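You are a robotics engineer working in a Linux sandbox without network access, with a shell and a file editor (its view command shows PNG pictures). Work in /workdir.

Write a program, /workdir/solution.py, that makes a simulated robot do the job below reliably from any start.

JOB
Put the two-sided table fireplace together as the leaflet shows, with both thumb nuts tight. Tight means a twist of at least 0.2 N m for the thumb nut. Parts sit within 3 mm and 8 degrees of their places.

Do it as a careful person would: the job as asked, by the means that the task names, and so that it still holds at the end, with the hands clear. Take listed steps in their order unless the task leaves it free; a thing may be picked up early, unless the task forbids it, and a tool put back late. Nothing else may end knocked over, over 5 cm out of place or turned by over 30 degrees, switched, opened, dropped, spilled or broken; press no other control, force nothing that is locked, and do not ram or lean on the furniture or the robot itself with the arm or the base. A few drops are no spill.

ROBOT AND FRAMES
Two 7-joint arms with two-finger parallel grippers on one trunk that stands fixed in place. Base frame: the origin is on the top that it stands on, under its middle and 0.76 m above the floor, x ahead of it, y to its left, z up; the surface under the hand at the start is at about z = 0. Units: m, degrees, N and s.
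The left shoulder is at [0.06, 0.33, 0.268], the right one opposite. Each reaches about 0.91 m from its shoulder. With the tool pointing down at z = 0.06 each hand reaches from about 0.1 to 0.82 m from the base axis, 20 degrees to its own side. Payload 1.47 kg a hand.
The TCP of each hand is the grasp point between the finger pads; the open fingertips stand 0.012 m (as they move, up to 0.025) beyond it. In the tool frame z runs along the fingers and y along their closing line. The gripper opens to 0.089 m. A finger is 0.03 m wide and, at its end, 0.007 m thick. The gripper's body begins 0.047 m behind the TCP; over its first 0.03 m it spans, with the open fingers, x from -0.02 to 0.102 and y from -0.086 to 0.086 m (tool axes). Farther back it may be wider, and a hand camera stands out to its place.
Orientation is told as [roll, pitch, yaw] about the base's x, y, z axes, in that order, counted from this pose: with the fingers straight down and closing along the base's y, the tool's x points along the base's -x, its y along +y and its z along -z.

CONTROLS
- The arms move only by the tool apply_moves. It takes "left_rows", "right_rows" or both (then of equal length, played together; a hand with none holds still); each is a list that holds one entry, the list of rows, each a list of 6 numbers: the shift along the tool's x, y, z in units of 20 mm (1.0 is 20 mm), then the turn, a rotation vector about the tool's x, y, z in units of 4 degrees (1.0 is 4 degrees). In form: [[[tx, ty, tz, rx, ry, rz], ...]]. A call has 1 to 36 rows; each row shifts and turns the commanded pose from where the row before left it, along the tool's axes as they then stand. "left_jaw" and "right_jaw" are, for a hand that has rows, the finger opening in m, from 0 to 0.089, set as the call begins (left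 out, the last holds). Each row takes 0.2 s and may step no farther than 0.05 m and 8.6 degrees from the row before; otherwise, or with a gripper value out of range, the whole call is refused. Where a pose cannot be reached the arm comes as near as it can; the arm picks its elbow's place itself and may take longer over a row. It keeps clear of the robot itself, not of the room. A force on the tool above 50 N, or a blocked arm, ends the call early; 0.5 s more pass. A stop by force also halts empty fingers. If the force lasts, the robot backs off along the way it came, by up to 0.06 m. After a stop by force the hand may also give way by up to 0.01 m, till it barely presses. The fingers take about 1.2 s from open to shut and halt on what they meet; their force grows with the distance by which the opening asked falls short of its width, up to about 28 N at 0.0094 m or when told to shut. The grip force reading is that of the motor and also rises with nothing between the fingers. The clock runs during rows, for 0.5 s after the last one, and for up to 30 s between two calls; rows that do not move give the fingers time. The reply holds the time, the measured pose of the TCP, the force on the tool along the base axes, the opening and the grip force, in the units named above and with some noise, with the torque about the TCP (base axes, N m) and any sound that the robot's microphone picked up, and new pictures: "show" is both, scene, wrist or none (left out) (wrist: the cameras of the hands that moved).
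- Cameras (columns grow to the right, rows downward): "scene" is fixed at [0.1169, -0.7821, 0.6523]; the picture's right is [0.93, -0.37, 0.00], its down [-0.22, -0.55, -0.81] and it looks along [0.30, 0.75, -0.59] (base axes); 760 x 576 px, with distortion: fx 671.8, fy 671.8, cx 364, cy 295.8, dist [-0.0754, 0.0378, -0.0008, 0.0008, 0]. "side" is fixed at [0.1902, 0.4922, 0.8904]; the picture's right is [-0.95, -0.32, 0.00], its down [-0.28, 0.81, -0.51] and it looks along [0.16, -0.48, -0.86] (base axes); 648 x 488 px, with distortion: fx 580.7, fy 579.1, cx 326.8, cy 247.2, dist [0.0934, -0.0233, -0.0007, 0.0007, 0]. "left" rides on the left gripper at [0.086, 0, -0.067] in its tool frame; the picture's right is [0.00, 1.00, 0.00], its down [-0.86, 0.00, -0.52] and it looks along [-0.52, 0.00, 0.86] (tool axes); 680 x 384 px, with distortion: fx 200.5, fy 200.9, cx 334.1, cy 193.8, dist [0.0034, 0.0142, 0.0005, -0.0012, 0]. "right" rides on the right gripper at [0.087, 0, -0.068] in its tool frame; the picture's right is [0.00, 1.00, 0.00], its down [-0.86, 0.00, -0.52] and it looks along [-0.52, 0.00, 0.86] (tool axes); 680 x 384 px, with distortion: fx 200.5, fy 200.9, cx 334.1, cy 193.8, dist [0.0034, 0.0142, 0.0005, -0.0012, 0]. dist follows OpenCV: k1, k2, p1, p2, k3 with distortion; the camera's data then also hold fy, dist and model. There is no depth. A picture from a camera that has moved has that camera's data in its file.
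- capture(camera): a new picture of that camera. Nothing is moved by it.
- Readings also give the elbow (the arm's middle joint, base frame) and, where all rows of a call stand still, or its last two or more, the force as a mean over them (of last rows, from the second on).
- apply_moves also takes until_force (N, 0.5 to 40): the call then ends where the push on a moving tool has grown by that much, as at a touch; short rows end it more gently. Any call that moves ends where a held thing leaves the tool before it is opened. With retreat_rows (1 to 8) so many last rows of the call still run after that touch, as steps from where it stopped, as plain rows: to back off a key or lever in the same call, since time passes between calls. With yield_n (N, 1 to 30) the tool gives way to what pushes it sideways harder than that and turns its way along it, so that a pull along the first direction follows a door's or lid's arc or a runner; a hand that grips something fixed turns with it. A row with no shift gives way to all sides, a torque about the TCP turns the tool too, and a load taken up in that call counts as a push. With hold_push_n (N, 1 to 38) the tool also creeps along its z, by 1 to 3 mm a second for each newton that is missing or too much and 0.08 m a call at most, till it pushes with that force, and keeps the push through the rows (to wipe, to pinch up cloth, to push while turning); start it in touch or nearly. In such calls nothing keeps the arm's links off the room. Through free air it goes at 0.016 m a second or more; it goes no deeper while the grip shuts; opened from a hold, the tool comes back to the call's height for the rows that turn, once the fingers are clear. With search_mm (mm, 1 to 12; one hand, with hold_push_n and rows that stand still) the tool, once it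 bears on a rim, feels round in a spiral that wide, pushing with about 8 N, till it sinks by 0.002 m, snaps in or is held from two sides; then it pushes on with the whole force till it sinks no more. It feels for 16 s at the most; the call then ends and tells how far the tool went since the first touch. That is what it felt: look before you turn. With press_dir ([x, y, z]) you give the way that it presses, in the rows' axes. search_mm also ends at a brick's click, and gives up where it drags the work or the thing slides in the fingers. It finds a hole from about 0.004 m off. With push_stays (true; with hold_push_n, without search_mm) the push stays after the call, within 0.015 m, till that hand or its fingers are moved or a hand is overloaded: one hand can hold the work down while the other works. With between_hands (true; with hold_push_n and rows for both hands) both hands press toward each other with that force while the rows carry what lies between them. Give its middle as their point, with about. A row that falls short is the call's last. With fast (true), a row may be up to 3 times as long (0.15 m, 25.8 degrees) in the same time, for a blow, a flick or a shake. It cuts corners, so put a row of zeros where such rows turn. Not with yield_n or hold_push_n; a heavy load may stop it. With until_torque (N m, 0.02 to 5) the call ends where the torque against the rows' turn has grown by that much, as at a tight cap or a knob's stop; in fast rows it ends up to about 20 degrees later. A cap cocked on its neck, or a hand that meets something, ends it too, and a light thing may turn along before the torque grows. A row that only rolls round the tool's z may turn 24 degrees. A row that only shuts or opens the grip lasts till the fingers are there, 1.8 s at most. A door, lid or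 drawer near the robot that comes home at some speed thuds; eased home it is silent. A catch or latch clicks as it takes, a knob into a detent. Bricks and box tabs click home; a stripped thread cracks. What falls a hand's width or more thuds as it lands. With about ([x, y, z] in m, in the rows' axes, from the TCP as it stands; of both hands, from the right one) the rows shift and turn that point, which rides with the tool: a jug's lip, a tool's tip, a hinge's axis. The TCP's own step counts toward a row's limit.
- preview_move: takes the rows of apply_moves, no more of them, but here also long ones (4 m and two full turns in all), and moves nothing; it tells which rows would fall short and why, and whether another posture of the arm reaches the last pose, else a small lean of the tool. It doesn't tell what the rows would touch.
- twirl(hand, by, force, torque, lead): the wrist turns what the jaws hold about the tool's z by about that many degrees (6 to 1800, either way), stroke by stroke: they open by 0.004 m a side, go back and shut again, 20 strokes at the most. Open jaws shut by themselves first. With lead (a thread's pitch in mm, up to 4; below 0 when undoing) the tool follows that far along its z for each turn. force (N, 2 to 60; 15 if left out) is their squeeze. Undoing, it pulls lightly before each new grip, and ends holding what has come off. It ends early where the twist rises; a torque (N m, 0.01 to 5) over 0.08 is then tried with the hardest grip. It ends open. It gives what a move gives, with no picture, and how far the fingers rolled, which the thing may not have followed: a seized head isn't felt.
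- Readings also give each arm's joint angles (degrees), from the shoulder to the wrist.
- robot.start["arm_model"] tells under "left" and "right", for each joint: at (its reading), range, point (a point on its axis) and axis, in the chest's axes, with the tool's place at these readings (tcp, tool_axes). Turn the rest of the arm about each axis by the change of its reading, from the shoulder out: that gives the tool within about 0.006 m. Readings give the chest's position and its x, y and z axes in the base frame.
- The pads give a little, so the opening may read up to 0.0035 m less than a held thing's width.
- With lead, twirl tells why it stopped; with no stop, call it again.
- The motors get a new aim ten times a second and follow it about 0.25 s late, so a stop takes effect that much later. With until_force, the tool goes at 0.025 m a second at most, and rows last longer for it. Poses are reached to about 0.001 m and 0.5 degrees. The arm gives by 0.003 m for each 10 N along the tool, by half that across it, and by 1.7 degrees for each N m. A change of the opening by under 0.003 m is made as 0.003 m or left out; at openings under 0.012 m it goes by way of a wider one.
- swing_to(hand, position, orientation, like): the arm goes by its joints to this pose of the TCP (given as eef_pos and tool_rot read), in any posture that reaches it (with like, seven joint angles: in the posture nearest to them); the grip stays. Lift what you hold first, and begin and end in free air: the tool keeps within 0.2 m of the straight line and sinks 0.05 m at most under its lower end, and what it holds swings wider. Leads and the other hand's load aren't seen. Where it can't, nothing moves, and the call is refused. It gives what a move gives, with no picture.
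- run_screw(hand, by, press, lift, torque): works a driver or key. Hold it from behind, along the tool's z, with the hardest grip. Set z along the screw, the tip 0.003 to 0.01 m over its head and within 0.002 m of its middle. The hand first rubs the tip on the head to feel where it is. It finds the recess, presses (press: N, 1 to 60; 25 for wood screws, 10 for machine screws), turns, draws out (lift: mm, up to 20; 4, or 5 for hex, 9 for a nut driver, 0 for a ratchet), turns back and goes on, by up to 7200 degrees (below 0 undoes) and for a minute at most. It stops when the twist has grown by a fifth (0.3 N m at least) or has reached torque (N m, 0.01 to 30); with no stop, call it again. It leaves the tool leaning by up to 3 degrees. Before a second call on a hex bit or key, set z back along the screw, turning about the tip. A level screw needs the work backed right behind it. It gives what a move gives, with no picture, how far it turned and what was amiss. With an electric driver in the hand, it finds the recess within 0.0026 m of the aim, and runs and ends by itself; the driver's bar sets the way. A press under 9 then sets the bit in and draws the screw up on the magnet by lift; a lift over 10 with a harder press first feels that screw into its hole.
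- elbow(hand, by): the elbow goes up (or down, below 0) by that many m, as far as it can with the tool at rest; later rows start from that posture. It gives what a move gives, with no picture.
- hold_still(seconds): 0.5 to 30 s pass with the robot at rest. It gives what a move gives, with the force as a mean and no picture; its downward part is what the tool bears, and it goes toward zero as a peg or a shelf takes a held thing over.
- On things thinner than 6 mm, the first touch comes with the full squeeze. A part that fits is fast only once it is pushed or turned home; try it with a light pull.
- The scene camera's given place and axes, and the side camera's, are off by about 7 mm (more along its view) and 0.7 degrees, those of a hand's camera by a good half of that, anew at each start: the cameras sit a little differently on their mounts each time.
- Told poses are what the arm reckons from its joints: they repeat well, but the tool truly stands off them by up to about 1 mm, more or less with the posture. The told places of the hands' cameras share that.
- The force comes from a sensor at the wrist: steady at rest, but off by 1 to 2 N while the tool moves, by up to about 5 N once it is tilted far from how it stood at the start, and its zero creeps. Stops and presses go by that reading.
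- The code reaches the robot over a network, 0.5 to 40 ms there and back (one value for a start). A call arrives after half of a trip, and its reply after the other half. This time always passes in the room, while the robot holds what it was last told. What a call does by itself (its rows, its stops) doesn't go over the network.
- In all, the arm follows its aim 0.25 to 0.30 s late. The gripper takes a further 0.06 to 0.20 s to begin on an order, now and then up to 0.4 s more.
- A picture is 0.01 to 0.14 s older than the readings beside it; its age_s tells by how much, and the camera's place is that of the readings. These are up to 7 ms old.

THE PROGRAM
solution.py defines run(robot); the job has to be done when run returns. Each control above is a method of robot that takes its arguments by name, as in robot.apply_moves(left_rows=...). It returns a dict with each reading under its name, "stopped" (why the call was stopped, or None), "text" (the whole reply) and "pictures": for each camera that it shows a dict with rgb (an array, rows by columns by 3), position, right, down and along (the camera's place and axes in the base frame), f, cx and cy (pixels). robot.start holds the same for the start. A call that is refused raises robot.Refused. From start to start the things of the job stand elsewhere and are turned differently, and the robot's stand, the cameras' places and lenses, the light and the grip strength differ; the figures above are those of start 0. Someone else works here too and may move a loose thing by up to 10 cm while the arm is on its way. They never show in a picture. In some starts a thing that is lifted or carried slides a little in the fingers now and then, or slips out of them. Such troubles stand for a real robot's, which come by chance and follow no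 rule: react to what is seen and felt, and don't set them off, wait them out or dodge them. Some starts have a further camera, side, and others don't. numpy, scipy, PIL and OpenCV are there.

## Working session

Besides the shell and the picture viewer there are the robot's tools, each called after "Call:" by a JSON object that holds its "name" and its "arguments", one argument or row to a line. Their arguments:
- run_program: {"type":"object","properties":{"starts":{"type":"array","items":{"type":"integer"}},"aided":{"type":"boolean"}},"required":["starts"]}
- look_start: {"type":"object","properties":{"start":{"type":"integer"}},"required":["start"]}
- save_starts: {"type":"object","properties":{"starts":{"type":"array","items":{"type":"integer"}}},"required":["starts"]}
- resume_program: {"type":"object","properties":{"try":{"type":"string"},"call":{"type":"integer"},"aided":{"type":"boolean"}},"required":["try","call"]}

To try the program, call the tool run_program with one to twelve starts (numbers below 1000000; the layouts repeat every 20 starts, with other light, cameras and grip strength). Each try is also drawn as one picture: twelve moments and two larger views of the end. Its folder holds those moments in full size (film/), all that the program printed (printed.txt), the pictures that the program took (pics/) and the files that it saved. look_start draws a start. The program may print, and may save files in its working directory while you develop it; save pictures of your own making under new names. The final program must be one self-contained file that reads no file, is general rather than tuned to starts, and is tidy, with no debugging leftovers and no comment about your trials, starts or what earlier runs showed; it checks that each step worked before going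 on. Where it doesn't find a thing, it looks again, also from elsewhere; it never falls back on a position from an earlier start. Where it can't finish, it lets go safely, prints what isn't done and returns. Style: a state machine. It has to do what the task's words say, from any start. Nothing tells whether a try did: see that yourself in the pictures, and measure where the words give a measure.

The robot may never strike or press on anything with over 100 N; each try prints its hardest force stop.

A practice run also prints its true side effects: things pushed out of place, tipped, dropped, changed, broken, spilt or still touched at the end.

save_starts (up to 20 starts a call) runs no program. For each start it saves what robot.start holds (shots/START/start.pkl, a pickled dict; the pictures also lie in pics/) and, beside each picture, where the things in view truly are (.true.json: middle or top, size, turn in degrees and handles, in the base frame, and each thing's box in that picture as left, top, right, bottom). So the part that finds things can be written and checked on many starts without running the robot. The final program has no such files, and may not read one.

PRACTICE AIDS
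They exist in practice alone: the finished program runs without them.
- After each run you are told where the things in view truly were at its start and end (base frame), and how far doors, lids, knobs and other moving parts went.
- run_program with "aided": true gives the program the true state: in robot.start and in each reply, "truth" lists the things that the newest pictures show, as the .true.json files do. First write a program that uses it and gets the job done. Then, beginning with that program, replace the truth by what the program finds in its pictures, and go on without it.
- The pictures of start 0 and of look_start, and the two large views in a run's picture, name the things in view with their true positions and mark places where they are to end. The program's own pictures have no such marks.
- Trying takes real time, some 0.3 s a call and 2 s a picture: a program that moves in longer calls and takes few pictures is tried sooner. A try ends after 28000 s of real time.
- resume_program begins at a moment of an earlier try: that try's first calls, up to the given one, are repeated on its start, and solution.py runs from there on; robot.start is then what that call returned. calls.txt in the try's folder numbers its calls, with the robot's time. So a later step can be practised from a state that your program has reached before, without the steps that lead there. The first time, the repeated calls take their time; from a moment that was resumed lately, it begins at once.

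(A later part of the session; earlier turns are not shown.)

Call:
{"name": "resume_program", "arguments": {
  "try": "027_start30",
  "call": 361
}}

```text
start 30: the program ran to its end; ended at 1003 s after 113 calls; force stops 0; side effects: none; picture: runs/029_start30/film.png
truly, at the start (base frame, m): burner middle [0.473, 0.329, 0.035], turned -89.0 degrees; brown log middle [0.516, 0.333, 0.014], turned -92.0 degrees; white log middle [0.295, -0.12, 0.014], turned 0.0 degrees; sandstone block middle [0.26, 0.381, 0.023], turned -2.0 degrees; sandstone block middle [0.4, 0.285, 0.023], turned -1.0 degrees; slate block middle [0.26, 0.285, 0.023], turned 0.0 degrees; slate block middle [0.33, 0.381, 0.023], turned 1.0 degrees; sandstone block middle [0.4, 0.381, 0.023], turned 2.0 degrees; sandstone block middle [0.33, 0.285, 0.023], turned 3.0 degrees; glass pane middle [0.465, -0.115, 0.066], turned 0.0 degrees; glass pane middle [0.465, -0.157, 0.066], turned 0.0 degrees; fireplace hood middle [0.39, -0.255, 0.029], turned 0.0 degrees; thumb nut middle [0.262, -0.169, 0.013], turned 90.0 degrees; thumb nut middle [0.332, -0.169, 0.013], turned 90.0 degrees; kettle lid middle [0.534, 0.546, 0.215], turned to -0.0 degrees (shut 0.0, open 82.0); kettle middle [0.507, 0.554, 0.114], turned 165.0 degrees
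truly, at the end (base frame, m): burner middle [0.42, 0.065, 0.05], turned -90.0 degrees; brown log middle [0.42, 0.065, 0.059], turned -90.0 degrees; white log middle [0.42, 0.065, 0.077], turned 90.0 degrees; sandstone block middle [0.419, 0.165, 0.126], turned 90.0 degrees; sandstone block middle [0.42, -0.035, 0.054], turned 90.0 degrees; slate block middle [0.421, 0.166, 0.09], turned 90.0 degrees; slate block middle [0.42, -0.035, 0.09], turned 90.0 degrees; sandstone block middle [0.42, -0.035, 0.126], turned 90.0 degrees; sandstone block middle [0.42, 0.165, 0.054], turned 90.0 degrees; glass pane middle [0.465, -0.115, 0.066], turned 0.0 degrees; glass pane middle [0.46, 0.066, 0.081], turned -90.0 degrees; fireplace hood middle [0.39, -0.255, 0.029], turned 0.0 degrees; thumb nut middle [0.262, -0.169, 0.013], turned 90.0 degrees; thumb nut middle [0.332, -0.169, 0.013], turned 90.0 degrees; water jug middle [0.29, 0.62, 0.105], turned 110.0 degrees; kettle lid middle [0.534, 0.546, 0.215], turned to -0.0 degrees (shut 0.0, open 82.0)
truly, parts that move: kettle lid turns from 0 (shut) to 82 (open) degrees: -0 at the start, -0 to -0 on the way, -0 at the end
rel:-5.7(0.7) 1.8:0.4(0.9) -1.0:0.5(0.9) 3.0:0.3(0.9) -1.9:0.3(0.9) 3.4:3.6(0.8) -2.4:-2.6(0.9) 2.9:3.7(0.8) -3.2:-5.5(0.7) wait:-5.5(0.7) 5.2:6.2(0.8) -3.7:-4.0(0.8) 6.3:6.2(0.9) -0.8:-0.1(0.9) -1.8:0.5(0.9) -3.2:-3.3(0.8) -5.6:-5.7(0.7) 1.1:-5.6(0.7) 2.1:0.5(0.9) wait:0.5(0.9)
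Not done: place the glass pane, place the hood, place the thumb nut, place the thumb nut
```

```bash
cd /workdir && wc -l src/*.py && cat build.sh
```

```text
   97 src/a_geometry.py
  320 src/b_shapes.py
  366 src/c_vision.py
  188 src/d_arm.py
  187 src/e_plan.py
  556 src/f_job.py
    2 src/g_run.py
 1716 total
#!/bin/bash
cd /workdir; cat src/[a-w]_*.py "$@" > solution.py; python3 -m py_compile solution.py && wc -l solution.py
```

```bash
cd /workdir && cat src/f_job.py
```

```text
# ---------------------------------------------------------------------------------------------
# The job
# ---------------------------------------------------------------------------------------------

# Where a hand looks from: its camera's place ahead of and to its own side of the plinth, its height and yaw.
PLINTH_VIEWS = ((-0.06, -0.05, 0.21, 10), (0.0, -0.1, 0.3, 90), (0.07, 0.07, 0.21, 180))
LOOKOUTS = (((-0.04, 0.15, 0.26, 90), (0.08, 0.26, 0.26, 180)),
            ((-0.1, 0.0, 0.24, 10), (-0.02, 0.06, 0.24, 170)),
            ((0.0, 0.28, 0.3, 90), (0.0, 0.3, 0.3, 0)))
CAMERA_X = 0.086
CORNER_TILT, CORNER_INSET = 5, 0.004
TIGHTENING_TORQUE = 0.35
MOST_DETOURS = 10


class Job:
    """The state machine. Each state is a method that returns the next one."""

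    def __init__(self, robot):
        self.robot = robot
        self.arms = [Arm(robot, "left"), Arm(robot, "right")]
        self.steps = leaflet()
        self.plinth = None
        self.calibrated, self.parked = set(), set()
        self.loose, self.placed, self.racks = [], [], []
        self.doubted, self.vacated, self.traces = [], [], []
        self.plan = self.hold = self.tare = self.pending = None
        self.misses = []
        self.setbacks, self.detours = Counter(), 0

    def run(self):
        state = self.find_plinth
        while state:
            state = self.attempt(state)

    def attempt(self, state):
        try:
            return state()
        except Trouble as trouble:
            print(f"{state.__name__}: {trouble}")
            if state == self.give_up:
                return self.report
            self.detours += 1
            if self.plan:
                self.setbacks.update([self.plan.arm, (self.plan.arm, id(self.plan.grasp))])
            return self.recover if self.detours <= MOST_DETOURS else self.give_up

    # What is known

    @property
    def step(self):
        return self.plan.step

    @property
    def assembly(self):
        return [self.plinth] + self.placed

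    @property
    def scenery(self):
        """The things that may hide others."""
        return self.assembly + self.loose

    @property
    def things(self):
        return self.scenery + self.racks

    @property
    def ceiling(self):
        held = self.plan.part if self.hold is not None else None
        return ceiling_of([thing for thing in self.things if thing is not held])

    def place_of(self, step):
        return self.plinth.pose @ step.place if step.final else step.place

    @property
    def seat(self):
        """Where the part at hand is to end."""
        return self.place_of(self.step) @ turn(z=self.plan.spin)

    @property
    def corner(self):
        """The point of the part at hand that enters first."""
        return -np.sign(self.hold[0, 0]) * CORNER_FIRST.get(self.step.kind, 0) * X

    def poised(self, offset, tilted=False, yaw=0):
        """The tool pose that holds the part with its corner at an offset from its seat."""
        tilt = tilted * CORNER_TILT * np.sign(self.corner[0])
        return self.seat @ pose(self.corner + offset, (0, tilt, yaw)) @ pose(-self.corner) @ self.hold

    def offset(self, tool):
        return apply(inv(self.seat) @ tool @ inv(self.hold), self.corner) - self.corner

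    def missing(self):
        return Counter(step.kind for step in self.steps) - Counter(thing.role for thing in self.placed + self.loose)

    def trust(self, thing):
        """Less for a thing that was not borne out before, and for a fallen one far from where such a part has been."""
        gaps = [distance(thing.pose, trace.pose) for trace in self.traces if trace.role == thing.role]
        stray = min(gaps, default=1) / 0.2 if thing.kind in RIGHTING else 0
        return (1 - stray ** 2) * 0.8 ** sum(map(thing.resembles, self.doubted))

    # Planning

    def options(self, parts, choices, things):
        """The ways to take one of the parts; an arm and a grasp cost more after a setback."""
        count = self.setbacks
        return [plan._replace(cost=plan.cost + 3 * count[plan.arm] + 5 * count[plan.arm, id(plan.grasp)])
                for plan in takings(self.arms, parts, choices, things)]

    def plan_direct(self, parts, step, things):
        if parts[0].kind in RIGHTING:
            return self.plan_righting(parts[0], things)
        return bring(self.options(parts, GRASPS[step.kind], things), step, self.place_of(step), things)

    def free_places(self, kind, things):
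        """Where a part may be stood: in front of the plinth, or where one like it was taken from."""
        front = self.plinth.pose[:3, 3] * (1, 1, 0) - 0.14 * X
        yaws = range(90, 90 + max(SHAPES[kind].period, 1), 90)
        places = [pose(front + y * Y, (0, 0, yaw)) for y in (0, 0.08, -0.08) for yaw in yaws]
        places += [thing.pose for thing in self.vacated if thing.role == role_of(kind)]
        return (place for place in places if not any(map(Thing(kind, place).crowds, things)))

    def plan_relay(self, parts, things, step=None):
        """Plan to move one of the parts to a free place; with a step, to one from which it can go on to its seat."""
        kind = parts[0].kind
        options = self.options(parts, GRASPS[kind] + RELAY_GRASPS[kind], things) if kind in RELAY_GRASPS else []
        for place in self.free_places(kind, self.things) if options else ():
            plan = bring(options, set_down(kind, place), place, things)
            later = [thing for thing in things if thing is not plan.part]
            cost = plan.cost + RELAY_COST + (self.plan_direct([Thing(kind, place)], step, later).cost if step else 0)
            if cost < np.inf:
                return plan._replace(cost=cost)
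        return NO_PLAN

    def plan_righting(self, part, things):
        """Plan to set a fallen part down on one edge, past the point from which it drops toward upright."""
        options, best = self.options([part], GRASPS[part.kind], things), NO_PLAN
        others = [thing for thing in things if thing is not part]
        for place in self.free_places(part.kind, others) if options else ():
            edge = place @ turn(x=-RIGHTING[part.kind])
            edge = shift(z=place[2, 3] - Thing(part.kind, edge).solid[:, 2].min()) @ edge
            best = cheapest(best, bring(options, set_down(part.kind, edge), edge, others))
        return best

    def plan_step(self, parts, step, things):
        plan = self.plan_direct(parts, step, things)
        return plan if plan.cost < RELAY_COST + 2 else cheapest(plan, self.plan_relay(parts, things, step))

    def plan_room(self, parts, step, neighbour):
        """Plan to move a part that stands in the way of a step's parts."""
        later = self.plan_step(parts, step, [thing for thing in self.things if thing is not neighbour])
        plan = self.plan_relay([neighbour], self.things)
        return plan._replace(cost=plan.cost + min(later.cost, 100))

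    # Getting about and looking

    def park(self, arm):
        """Take a hand up and out to its own side."""
        if arm.name not in self.parked:
            bearing = np.arcsin(np.clip((arm.side * self.plinth.pose[1, 3] + 0.2) / 0.33, 0, 0.8))
            x, y = arm.points[0, :2] + 0.33 * np.array([np.cos(bearing), arm.side * np.sin(bearing)])
            arm.travel(hand_down(x, y, 0.42, 90 * arm.side), self.ceiling + 0.05)
            self.parked.add(arm.name)

    def use(self, arm):
        self.park(next(other for other in self.arms if other is not arm))
        self.parked.discard(arm.name)

    def tour(self, arm, stations):
        """Pictures from those of the stations that the hand can reach."""
        self.use(arm)
        views = []
        for ahead, aside, z, yaw in stations:
            eye = self.plinth.pose[:2, 3] + (ahead, arm.side * aside)
            tool = hand_down(*eye, max(z, self.ceiling + 0.025), arm.side * yaw) @ shift(x=-CAMERA_X)
            if arm.posture(tool) is not None:
                arm.travel(tool, self.ceiling + 0.025)
                views.append(arm.look())
        return views

    def see_assembly(self, view):
        """Fit the assembly to a picture by its topmost large part; if that is not convincing, see if it has moved."""
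        anchor = next((thing for thing in self.placed if thing.kind == "hood"), self.plinth)
        others = [thing for thing in self.scenery if thing is not anchor]
        seen = Thing(anchor.kind, anchor.pose)
        fit(seen, [view], others, LEVEL)
        best, change = support(seen, [view], others)[0], seen.pose @ inv(anchor.pose)
        for frame in candidates(view, anchor.kind, anchor.pose[2, 3], 3) if best < 0.65 else ():
            seen.pose = frame @ turn(z=180 * (frame[:3, 0] @ anchor.pose[:3, 0] < 0))
            moved = [Thing(t.kind, seen.pose @ inv(anchor.pose) @ t.pose) for t in self.assembly if t is not anchor]
            nudge(seen, view, moved + self.loose, 0.005, swing=2)
            fit(seen, [view], moved + self.loose, LEVEL)
            mark = support(seen, [view], moved + self.loose)[0]
            if mark > max(best + 0.1, 0.55):
                best, change = mark, seen.pose @ inv(anchor.pose)
        if best < 0.25:
            raise Trouble("the assembly is not where it was seen")
        for thing in self.assembly:
            thing.pose = change @ thing.pose

    def see_held(self, view):
        part = self.plan.part
        mark, frame = fit_held(part.kind, view, self.hold)
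        if mark < SURE:
            raise Trouble(f"the {part.kind} is not seen in the hand")
        part.pose, self.hold = frame, inv(frame) @ view.tool

    def spot(self, view, thing):
        """The pose at which a picture shows a thing about where it is thought to be, or None."""
        seen, others = Thing(thing.kind, thing.pose), [other for other in self.scenery if other is not thing]
        nudge(seen, view, others, 0.004)
        fit(seen, [view], others, LEVEL)
        shown = distance(seen.pose, thing.pose) < 0.007 and support(seen, [view], others)[0] > SURE
        return seen.pose if shown else None

    def shows(self, views, thing):
        return any(self.spot(view, thing) is not None for view in views)

    # States: finding things

    def find_plinth(self):
        """Find the plinth roughly, in the first pictures or else from above the table."""
        for ahead in (None, 0.3, 0.4, 0.5):
            found = []
            for arm in self.arms:
                if ahead:
                    arm.travel(hand_down(ahead, 0.15 * arm.side, 0.36, 0), 0.3)
                view = arm.look()
                found.append(spot_plinth(view, candidates(view, "plinth", 0, 3)))
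            mark, seen = max(found, key=lambda guess: guess[0])
            if mark > 0.55:
                self.plinth = Thing("plinth", upright(seen.pose, 0) @ turn(z=180 * (seen.pose[0, 1] < 0)))
                return self.learn_optics
        raise Trouble("the plinth is not found")

    def learn_optics(self):
        for arm in self.arms:
            if arm.name not in self.calibrated:
                aside = 0.02 * self.detours * np.array([0, -1, 0.5, 0])
                arm.optics = Optics()
                views = self.tour(arm, PLINTH_VIEWS + aside)
                if len(views) < 2 or not calibrate(views, self.plinth):
                    raise Trouble("the plinth is not seen clearly")
                self.calibrated.add(arm.name)
        return self.survey

    def survey(self):
        """Find the loose parts afresh, from more places as long as some are missing or in doubt."""
        wanted = Counter(step.kind for step in self.steps[len(self.placed):])
        known, found, every_view = self.loose, [], []
        self.traces += known
        upset = {thing.role for thing in known if thing.kind in RIGHTING} | set(list(wanted)[:bool(self.traces)])
        kinds = list(wanted) + [kind for kind in RIGHTING if role_of(kind) in upset]
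        for stations in LOOKOUTS:
            for arm in sorted(self.arms, key=lambda arm: arm.name in self.parked):
                views = self.tour(arm, stations)
                every_view += views
                for kind in kinds if views else ():
                    hints = [thing.pose for thing in known if thing.role == role_of(kind)]
                    for thing in guesses(kind, views, self.assembly, wanted[role_of(kind)] + 3, hints):
                        if kind not in RIGHTING:
                            found.append((thing, views))
                        elif self.trust(thing) > 0:
                            refind(thing, views, self.assembly, RESTING)
                            found.append((thing, every_view))
            self.loose = pick_out(found, wanted, self.assembly, self.trust)
            if not self.missing() and all(self.trust(thing) == 1 for thing in self.loose):
                break
        self.racks += [Thing("rack", thing.pose) for thing in self.loose if thing.kind == "glass pane"]
        return self.choose

    # States: taking a part

    def choose(self):
        """Plan the leaflet's next step, or else a move that makes it possible."""
        if len(self.placed) == len(self.steps):
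            return self.finish
        step, self.plan = self.steps[len(self.placed)], None
        parts = [thing for thing in self.loose if thing.role == step.kind]
        parts = [thing for thing in parts if thing.kind == step.kind] or parts[:1]
        if not parts:
            raise Trouble(f"no {step.kind} is found")
        plan = self.plan_step(parts, step, self.things)
        for thing in self.loose:
            if plan.cost > RELAY_COST + 2 and thing not in parts and any(map(thing.crowds, parts)):
                plan = cheapest(plan, self.plan_room(parts, step, thing))
        if plan.cost == np.inf:
            raise Trouble(f"no way to take the {step.kind} is clear")
        self.plan = plan
        return self.approach

    def approach(self):
        """Look at the part from above and from close by, with the fingers opened for it."""
        arm, part, grasp, opening = self.plan[:4]
        self.use(arm)
        arm.travel(at_height(part.pose @ grasp.take, self.ceiling + 0.025), self.ceiling + 0.025)
        views = [arm.look()]
        self.confirm(views)
        take = part.pose @ grasp.take
        arm.move(at_height(take, arm.aim[2, 3]), jaw=opening)
        arm.ease(at_height(take, part.solid[:, 2].max() + 0.012 + tip_depth(opening)))
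        self.confirm(views + [arm.look()])
        return self.grasp

    def confirm(self, views):
        part = self.plan.part
        mark = refind(part, views, self.scenery, RESTING)
        if len(views) > 1 and part.pose[2, 3] < 2 * TRAY_FLOOR:
            floor = TRAY_FLOOR * (part.pose[2, 3] > TRAY_FLOOR / 2)
            fit(part, views, self.scenery, LEVEL, prior=upright(part.pose, floor))
        if mark < 0.35 + 0.1 * len(views) or support(part, views[-1:], self.scenery)[0] < SURE:
            self.doubted.append(part)
            raise Trouble(f"the {part.kind} is not where it was seen")

    def grasp(self):
        arm, part, grasp = self.plan[:3]
        take = part.pose @ grasp.take
        arm.move(at_height(take, arm.aim[2, 3]))
        if arm.feel(take, 3, 0.003) and arm.tool[2, 3] > take[2, 3] + 0.003:
            raise Trouble(f"the fingers do not get down to the {part.kind}")
        arm.grip(0)
        if abs(arm.opening - grasp.width) > (0.0013 if part.role in LOGS else 0.003):
            self.doubted.append(part)
            raise Trouble(f"the fingers did not close on the {part.kind}")
        self.hold = grasp.hold @ pose((inv(take) @ arm.tool)[:3, 3] * (1, 0, 1))
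        self.vacated.insert(0, Thing(part.kind, upright(part.pose)))
        self.misses = []
        return self.carry

    # States: placing it

    def carry(self):
        """Lift the part and bring it to where the camera sees both it and its seat."""
        arm = self.plan.arm
        height = self.ceiling + self.hold[2, 3] + 0.02 * (self.step.kind in RIGHTING)
        if arm.aim[2, 3] < height - 0.02:
            arm.move(shift(z=0.02) @ arm.aim, step=0.005)
        above = at_height(self.seat @ self.hold, height)
        backward = -unit(above[:3, 0] * (1, 1, 0))
        sights = [pose(way * backward) @ above for way in (0.06, 0.04, 0.02) if self.step.final]
        arm.travel(next((sight for sight in sights if arm.posture(sight) is not None), above), height)
        return self.align

    def align(self):
        """Measure the part in the hand and its seat, from aside and again just above the entry."""
        arm, step = self.plan.arm, self.step
        views = [arm.look()]
        self.see_held(views[0])
        if step.final:
            self.see_assembly(views[0])
            fit(self.plinth, views, self.scenery, LEVEL)
        around = np.vstack([thing.solid for thing in self.things if thing is not self.plan.part])
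        if step.final and clearance(self.poised(0), arm.opening, around) < -0.002:
            raise Trouble(f"the {step.kind} sits badly in the hand")
        arm.move(at_height(self.poised(0), arm.aim[2, 3]), step=0.02)
        arm.ease(self.poised((step.entry + 0.01) * Z))
        views.append(arm.look())
        self.see_held(views[1])
        if step.final:
            fit(self.plinth, views, self.scenery, LEVEL)
        self.tare = arm.load
        if not step.gate:
            return self.lower
        return self.start_thread if step.kind == "thumb nut" else self.enter

    def enter(self):
        """Dab at the likeliest spots until the part slips in."""
        arm, step, back = self.plan.arm, self.step, inv(self.seat)
        inset = -CORNER_INSET * np.sign(self.corner)
        level, margin = step.gate, 0.006
        arm.move(self.poised(inset + (step.entry + 0.01) * Z, True))
        if step.entry > step.gate:
            arm.ease(self.poised((level + margin) * Z))
        for _ in range(12):
            misses = [(apply(back, at), back[:3, :3] @ push) for at, push in self.misses]
            spot = inset + likeliest(misses, not inset.any())
            above = self.poised(spot + (level + margin) * Z, True)
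            arm.reckon()
            arm.move(at_height(arm.aim, above[2, 3]), above)
            tare = arm.load
            if not arm.feel(self.poised(spot + (level - 0.005) * Z, True), 1.5, 0.0006):
                return self.level_off if inset.any() else self.lower
            touch = self.offset(arm.tool)
            arm.move(shift(z=-0.001) @ arm.aim, still=2)
            self.misses.append((apply(self.seat, touch), (arm.load - tare)[0]))
            level, margin = max(touch[2], step.gate - 0.002), 0.002
        raise Trouble(f"the {step.kind} does not go in")

    def level_off(self):
        """With one corner in the slot, slide to the slot's end and let the other corner down."""
        arm = self.plan.arm
        along = np.sign(self.corner)
        for force in (1, 1.5, 2.5, 3.5):
            arm.feel(self.poised(self.offset(arm.aim) + 0.01 * along, True), force, 0.0005)
            corner = self.offset(arm.aim)
            arm.feel(self.poised(corner - 0.0003 * along - 0.002 * Z), 3, 0.001)
            far_corner = apply(inv(self.seat) @ arm.tool @ inv(self.hold), -self.corner)
            if far_corner[2] < self.step.gate - 0.004:
                arm.move(self.poised(self.offset(arm.aim) - 0.0002 * along))
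                return self.lower
            arm.move(self.poised(corner, True))
            arm.give_way(self.tare)
        raise Trouble(f"the {self.step.kind} does not go in at both ends")

    def lower(self):
        """Take the part down until it rests on its seat, giving way where it binds."""
        arm = self.plan.arm
        seat, stops = self.poised(0)[2, 3], [np.inf] * 5
        while len(stops) < 25:
            force = min(1.5 * len(stops) - 4.5, 10)
            near = arm.aim[2, 3] < seat + 0.006
            if near or not arm.feel(at_height(arm.aim, seat + 0.004), force, 0.003):
                if not arm.feel(at_height(arm.aim, seat - 0.009), force, 0.001):
                    raise Trouble(f"the {self.step.kind} meets no seat")
            short = arm.tool[2, 3] - seat
            if short < 0.0015 or stops[-2] - 0.0005 < short < 0.005:
                return self.release
            if short > stops[-5] - 0.001:
                break
            stops.append(short)
            arm.give_way(self.tare)
        raise Trouble(f"the {self.step.kind} binds on its way down")

    def start_thread(self):
        """Press the nut onto its stud, feeling round if need be, until a light pull shows that the thread has taken."""
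        arm = self.plan.arm
        for width in (0, 0.004, 0.007):
            arm.reckon()
            arm.move(at_height(self.poised(0), arm.aim[2, 3]))
            if not arm.feel(self.poised((self.step.gate - 0.005) * Z), 2 if width else 6, 0.0006):
                break
            if width:
                arm.search(width)
            if arm.feel(shift(z=0.006) @ arm.aim, 5, 0.0005):
                return self.release
        raise Trouble("the thumb nut does not take the thread")

    def release(self):
        arm, part, grasp = self.plan[:3]
        part.pose, self.hold, self.pending = self.seat, None, self.verify
        if self.step.final:
            self.loose.remove(part)
            self.placed.append(part)
            if part.kind == "glass pane":
                return self.steady
            if part.kind == "thumb nut":
                self.pending = self.tighten
        arm.grip(grasp.width + RELEASE_GAP)
        return self.pending

    def steady(self):
        """Let a pane go by degrees; as long as it tips in its slot, stand it up again."""
        arm, part, grasp = self.plan[:3]
        tool = at_height(part.pose @ grasp.hold, arm.aim[2, 3])
        for again in range(12):
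            if again:
                arm.move(tool)
                arm.grip(0)
                arm.move(shift(z=0.003) @ tool)
                arm.feel(shift(z=-0.005) @ tool, 3, 0.001)
            for gap in (0.003, 0.02):
                arm.move(arm.aim, jaw=grasp.width + gap, still=10)
            seen = self.spot(arm.look(), part)
            if seen is not None and abs((inv(part.pose) @ seen)[1, 3]) < 0.002:
                break
        return self.verify

    def tighten(self):
        """Run the nut down its stud and tighten it."""
        arm, nut = self.plan.arm, self.plan.part
        for _ in range(6):
            grip = at_height(upright(arm.aim @ DOWN), 0) @ DOWN
            grip[:3, 3] = nut.pose[:3, 3] + (self.plan.grasp.hold[2, 3] + 0.003) * Z
            arm.move(at_height(grip, arm.aim[2, 3]))
            arm.ease(grip)
            stopped = arm.call("twirl", hand=arm.name, by=1800, force=20, torque=TIGHTENING_TORQUE,
                               lead=1000 * THREAD_PITCH)
            arm.aim = arm.tool
            if stopped and "torque asked" in stopped:
                self.pending = self.verify
                return self.verify
        raise Trouble("the thumb nut does not get tight")

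    def verify(self):
        """Draw the hand back and see that the part is at its place."""
        arm, part = self.plan.arm, self.plan.part
        if arm.aim[2, 3] < self.ceiling + 0.02:
            arm.ease(shift(z=0.03) @ arm.aim if self.step.final else arm.aim @ shift(z=-0.04))
        arm.rise(self.ceiling + 0.025)
        if not self.step.final:
            self.pending, self.detours, part.pose = None, self.detours + 1, upright(part.pose)
            if self.detours > MOST_DETOURS:
                return self.give_up
            return self.survey if self.trust(part) < 1 or part.kind in RIGHTING else self.choose
        seen = self.shows([arm.look()], part) or self.shows(self.tour(arm, PLINTH_VIEWS), part)
        self.pending = None
        if not seen:
            self.placed.remove(part)
            raise Trouble(f"the {part.kind} is not seen at its place")
        self.setbacks, self.detours, self.doubted = Counter(), 0, []
        return self.choose

    # States: setbacks and the end

    def recover(self):
        """Get the hand clear, then go on from what is still certain."""
        if len(self.calibrated) < len(self.arms):
            return self.find_plinth
        if not self.plan:
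            return self.survey
        arm, part, grasp = self.plan[:3]
        if self.hold is not None and arm.opening < grasp.width - 0.004:
            if np.linalg.norm(self.offset(arm.tool)[:2]) < 0.008:
                return self.release
            part.pose, self.hold = upright(arm.tool @ inv(self.hold), TRAY_FLOOR), None
        if self.hold is None:
            arm.grip(min(arm.opening, grasp.width) + RELEASE_GAP)
        height = self.ceiling + (0.025 if self.hold is None else self.hold[2, 3])
        if arm.aim[2, 3] < height - 0.002 and arm.feel(at_height(arm.aim, height), 12):
            if self.hold is not None and part.kind == "thumb nut" and np.linalg.norm(self.offset(arm.tool)) < 0.015:
                return self.release
            arm.give_way(np.zeros((2, 3)) if self.tare is None else self.tare)
            raise Trouble("the hand is caught")
        if self.hold is None:
            return self.pending or self.survey
        if self.setbacks[arm, id(grasp)] % 3 == 0:
            self.put_back()
        return self.carry

    def put_back(self):
        self.plan = self.plan._replace(step=set_down(self.plan.part.kind, self.vacated[0].pose), spin=0)
        self.doubted.append(Thing(self.step.kind, self.step.place))
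        self.misses = []

    def give_up(self):
        """Stand a part that is still in the hand on whatever lies under it, and get the hands clear."""
        if self.hold is not None:
            arm = self.plan.arm
            self.put_back()
            self.carry()
            arm.move(at_height(self.poised(0), arm.aim[2, 3]))
            arm.feel(self.poised(-0.01 * Z), 3)
            self.release()
        return self.finish if self.plinth else self.report

    def finish(self):
        for arm in self.arms:
            self.park(arm)
        return self.report

    def report(self):
        left = [f"place the {step.kind}" for step in self.steps[len(self.placed):]]
        left = ["tighten the thumb nut"] * (self.pending == self.tighten) + left
        print("Not done: " + ", ".join(left) if left else "The fireplace is put together and both nuts are tight.")
```

```bash
cd /workdir && cat src/a_geometry.py src/d_arm.py src/g_run.py
```

```text
"""Put the two-sided table fireplace together as its leaflet shows.

Everything is found with the hand cameras, by fitting edge models of the parts to their pictures.
A state machine takes each part through: choose, pick, align, insert, release and verify.
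Lengths are in metres, angles in degrees, poses are 4 x 4 matrices in the base frame.
"""
import itertools
from collections import Counter, namedtuple

import cv2
import numpy as np
from scipy.spatial.transform import Rotation

# ---------------------------------------------------------------------------------------------
# Poses
# ---------------------------------------------------------------------------------------------

X, Y, Z = np.eye(3)
DOWN = np.diag([-1.0, 1.0, -1.0, 1.0])
inv = np.linalg.inv


def pose(position=(0, 0, 0), rotvec=(0, 0, 0)):
    result = np.eye(4)
    result[:3, :3] = cv2.Rodrigues(np.radians(np.asarray(rotvec, float)))[0]
    result[:3, 3] = position
    return result


def shift(x=0.0, y=0.0, z=0.0):
    return pose((x, y, z))


def turn(x=0.0, y=0.0, z=0.0):
    return pose(rotvec=(x, y, z))


def rotvec_of(frame):
    return Rotation.from_matrix(frame[:3, :3]).as_rotvec(degrees=True)


def yaw_of(frame):
    return np.degrees(np.arctan2(frame[1, 0], frame[0, 0]))


def lean_of(frame):
    return np.degrees(np.arccos(np.clip(frame[2, 2], -1, 1)))


def upright(frame, z=None):
    """The same place and yaw, standing level."""
    return pose((frame[0, 3], frame[1, 3], frame[2, 3] if z is None else z), (0, 0, yaw_of(frame)))


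def at_height(frame, z):
    return shift(z=z - frame[2, 3]) @ frame


def apply(frame, points):
    return np.asarray(points) @ frame[:3, :3].T + frame[:3, 3]


def unit(vectors):
    return vectors / (np.linalg.norm(vectors, axis=-1, keepdims=True) + 1e-12)


def wrap(angle, period=360.0):
    return (angle + period / 2) % period - period / 2


def angle_between(a, b, opposite):
    """The angle between two sides of a triangle."""
    return np.degrees(np.arccos((a * a + b * b - opposite ** 2) / (2 * a * b)))


def distance(a, b):
    return np.linalg.norm(a[:3, 3] - b[:3, 3])


def box_gap(points, boxes):
    """Signed distance from each point to the nearest of some boxes, given as (low, high) corners."""
    over = np.maximum(boxes[:, 0] - points[:, None], points[:, None] - boxes[:, 1])
    return (np.linalg.norm(np.maximum(over, 0), axis=2) + np.minimum(over.max(2), 0)).min(1)


def hidden_by(points, eye, boxes):
    """Which points have one of the boxes between them and the eye."""
    ray = (eye - points)[:, None] + 1e-12
    near, far = (boxes[:, 0] - points[:, None]) / ray, (boxes[:, 1] - points[:, None]) / ray
    enter, leave = np.minimum(near, far).max(2), np.maximum(near, far).min(2)
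    return (np.maximum(enter, 0) < np.minimum(leave, 1)).any(1)


def grown(boxes, margin):
    return boxes + np.array([-margin, margin])[:, None]


# ---------------------------------------------------------------------------------------------
# Moving
# ---------------------------------------------------------------------------------------------

FULL_OPEN = 0.089
UPPER_ARM, FOREARM, WRIST_OFFSET, WRIST_DROP = 0.2977, 0.3512, 0.076, 0.2468


class Trouble(Exception):
    """A step did not work as planned."""


def hand_down(x, y, z, yaw):
    return pose((x, y, z), (0, 0, yaw)) @ DOWN


class Arm:
    """One arm with its gripper and camera. The aim is the pose that it was last told to take."""

    def __init__(self, robot, name):
        self.robot, self.name = robot, name
        self.side = 1 if name == "left" else -1
        self.reading = robot.start
        self.aim = self.tool
        self.optics = Optics()
        model = robot.start["arm_model"][name]
        chest = np.eye(4)
        chest[:3, :3], chest[:3, 3] = np.transpose(robot.start["chest axes"]), robot.start["chest position"]
        self.rest, self.limits = np.array(model["at"]), np.array(model["range"])
        self.points = apply(chest, model["point"])
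        self.axes = unit(np.array(model["axis"]) @ chest[:3, :3].T)
        self.home = np.eye(4)
        self.home[:3, :3], self.home[:3, 3] = np.transpose(model["tool_axes"]), model["tcp"]
        self.home = chest @ self.home

    def read(self, key):
        return np.array(self.reading[f"{self.name}_{key}"])

    @property
    def tool(self):
        turned = Rotation.from_euler("xyz", self.read("tool_rot"), degrees=True)
        return pose(self.read("eef_pos"), turned.as_rotvec(degrees=True)) @ DOWN

    @property
    def opening(self):
        return float(self.read("grip_width"))

    @property
    def load(self):
        return np.array([self.read("ft_force"), self.read("moment")])

    def forward(self, joints):
        """The tool's pose, and a point on each joint's axis with that axis."""
        frame, points, axes = np.eye(4), [], []
        for point, axis, angle in zip(self.points, self.axes, joints - self.rest):
            points.append(apply(frame, point))
            axes.append(frame[:3, :3] @ axis)
            frame = frame @ pose(point, axis * angle) @ pose(-point)
        return frame @ self.home, np.array(points), np.array(axes)

    def posture(self, tool):
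        """The joints that reach a pose with the elbow straight up and room to spare, or None."""
        wrist = tool[:3, 3] - WRIST_DROP * tool[:3, 2] - self.points[0]
        out, up = np.hypot(*wrist[:2]) - WRIST_OFFSET, wrist[2]
        stretch = np.hypot(out, up)
        if out < 0.1 or not 0.13 < stretch < UPPER_ARM + FOREARM - 0.015:
            return None
        slope = np.degrees(np.arctan2(out, up))
        upper = slope - angle_between(UPPER_ARM, stretch, FOREARM)
        fore = slope + angle_between(FOREARM, stretch, UPPER_ARM)
        bearing = np.degrees(np.arctan2(wrist[1], wrist[0]))
        roll = (self.side * (yaw_of(tool @ DOWN) - bearing)) % 360 - 180
        joints = np.array([-self.side * bearing, upper - 10.2, 0, fore - upper + 23, 0, 167.2 - fore, roll])
        for _ in range(12):
            reached, points, axes = self.forward(joints)
            miss = np.concatenate([tool[:3, 3] - reached[:3, 3], np.radians(rotvec_of(tool @ inv(reached)))])
            if np.abs(miss).max() < 5e-4:
                joints[6] = wrap(joints[6])
                spare = np.minimum(joints - self.limits[:, 0], self.limits[:, 1] - joints)
                return joints if (spare > (5, 5, 5, 2.5, 5, 5, 6)).all() and joints[5] > 8 else None
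            change = np.hstack([np.cross(axes, reached[:3, 3] - points), axes]).T * (np.arange(7) != 2)
            joints = joints + np.clip(np.degrees(np.linalg.lstsq(change, miss, rcond=None)[0]), -20, 20)
        return None

    def reaches(self, tool, height):
        """Whether the hand can take a pose, clear of the other arm's base, and come down to it from a height."""
        hand = apply(tool, [(0, 0, 0), (0, 0, -WRIST_DROP)])
        if np.linalg.norm(hand[:, :2] - self.points[0, :2] * (1, -1), axis=1).min() < 0.2:
            return False
        return self.posture(tool) is not None and self.posture(at_height(tool, height)) is not None

    def call(self, control, **arguments):
        try:
            self.reading = getattr(self.robot, control)(**arguments)
        except self.robot.Refused as refusal:
            raise Trouble(f"the {self.name} arm refused a move: {refusal}") from refusal
        return self.reading.get("stopped")

    def arrived(self, stopped):
        if not stopped and distance(self.tool, self.aim) > 0.004:
            self.call("hold_still", seconds=0.5)
        if stopped or distance(self.tool, self.aim) > 0.004:
            self.aim = self.tool
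            raise Trouble(f"the {self.name} hand did not get where it was sent ({stopped})")

    def reckon(self):
        """Count the next move from where the tool is, rather than from where it was sent."""
        self.aim = pose((self.tool - self.aim)[:3, 3]) @ self.aim

    def swing(self, tool):
        """Go through free air by the joints, ending with the elbow up."""
        joints = self.posture(tool)
        if joints is None:
            raise Trouble(f"a pose is out of the {self.name} arm's reach")
        angles = Rotation.from_matrix((tool @ DOWN)[:3, :3]).as_euler("xyz", degrees=True)
        stopped = self.call("swing_to", hand=self.name, position=tool[:3, 3].tolist(), orientation=angles.tolist(),
                            like=joints.tolist())
        self.aim = tool
        self.arrived(stopped)

    def send(self, goals, step=0.04, jaw=None, still=0, **options):
        """Play straight rows through the goals in one call; returns why it stopped early, or None."""
        rows, start = [], self.aim
        for goal in goals:
            way, spin = goal[:3, 3] - start[:3, 3], rotvec_of(inv(start) @ goal)
            count = int(max(1, np.ceil(np.linalg.norm(way) / step), np.ceil(np.linalg.norm(spin) / 8)))
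            for i in range(count):
                axes = (start @ pose(rotvec=spin * i / count))[:3, :3]
                rows.append([*(way @ axes / count / 0.02), *(spin / count / 4)])
            start = goal
        options[f"{self.name}_rows"] = [np.round(rows + [[0] * 6] * still, 6).tolist()]
        if jaw is not None:
            options[f"{self.name}_jaw"] = float(np.clip(jaw, 0, FULL_OPEN))
        stopped = self.call("apply_moves", **options)
        self.aim = start
        return stopped

    def move(self, *goals, **options):
        self.arrived(self.send(goals, **options))

    def feel(self, goal, force, step=0.004):
        """Move in a straight line until something resists; tells whether it did."""
        turning = np.linalg.norm(rotvec_of(inv(self.aim) @ goal)) > 1
        stopped = self.send([goal], max(step, distance(self.aim, goal) / 35), until_force=force)
        if stopped and "as much as was asked" in stopped:
            self.aim = self.tool if turning else goal
            self.reckon()
            return True
        self.arrived(stopped)
        return False

    def ease(self, goal):
        """Move near other things, slowly enough to stop at an unforeseen touch."""
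        if self.feel(goal, 4):
            raise Trouble(f"the {self.name} hand met something on its way")

    def search(self, width):
        """Press on a rim and feel round for the hole."""
        self.send([self.aim], hold_push_n=8, search_mm=1000 * width)
        self.aim = self.tool

    def give_way(self, tare):
        """Shift and turn with the sideways load that has grown since the tare."""
        force, moment = (self.load - tare) * (1, 1, 0)
        spin = np.clip(3 * moment, -1, 1) @ self.aim[:3, :3]
        self.move(pose(np.clip(0.00025 * force, -0.001, 0.001)) @ self.aim @ pose(rotvec=spin))

    def grip(self, opening):
        self.move(self.aim, jaw=opening)

    def rise(self, z, **options):
        if self.aim[2, 3] < z - 0.002:
            self.move(at_height(self.aim, z), **options)

    def travel(self, tool, height):
        """Go up to a safe height, across, and down to a pose."""
        self.rise(height)
        above = at_height(tool, max(height, tool[2, 3]))
        self.swing(above)
        if above[2, 3] > tool[2, 3]:
            self.ease(tool)

    def look(self):
        """A picture taken at rest."""
        self.call("hold_still", seconds=0.5)
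        return View(self.robot.capture(camera=self.name)["pictures"][self.name], self.tool, self.opening, self.optics)


def run(robot):
    Job(robot).run()
```

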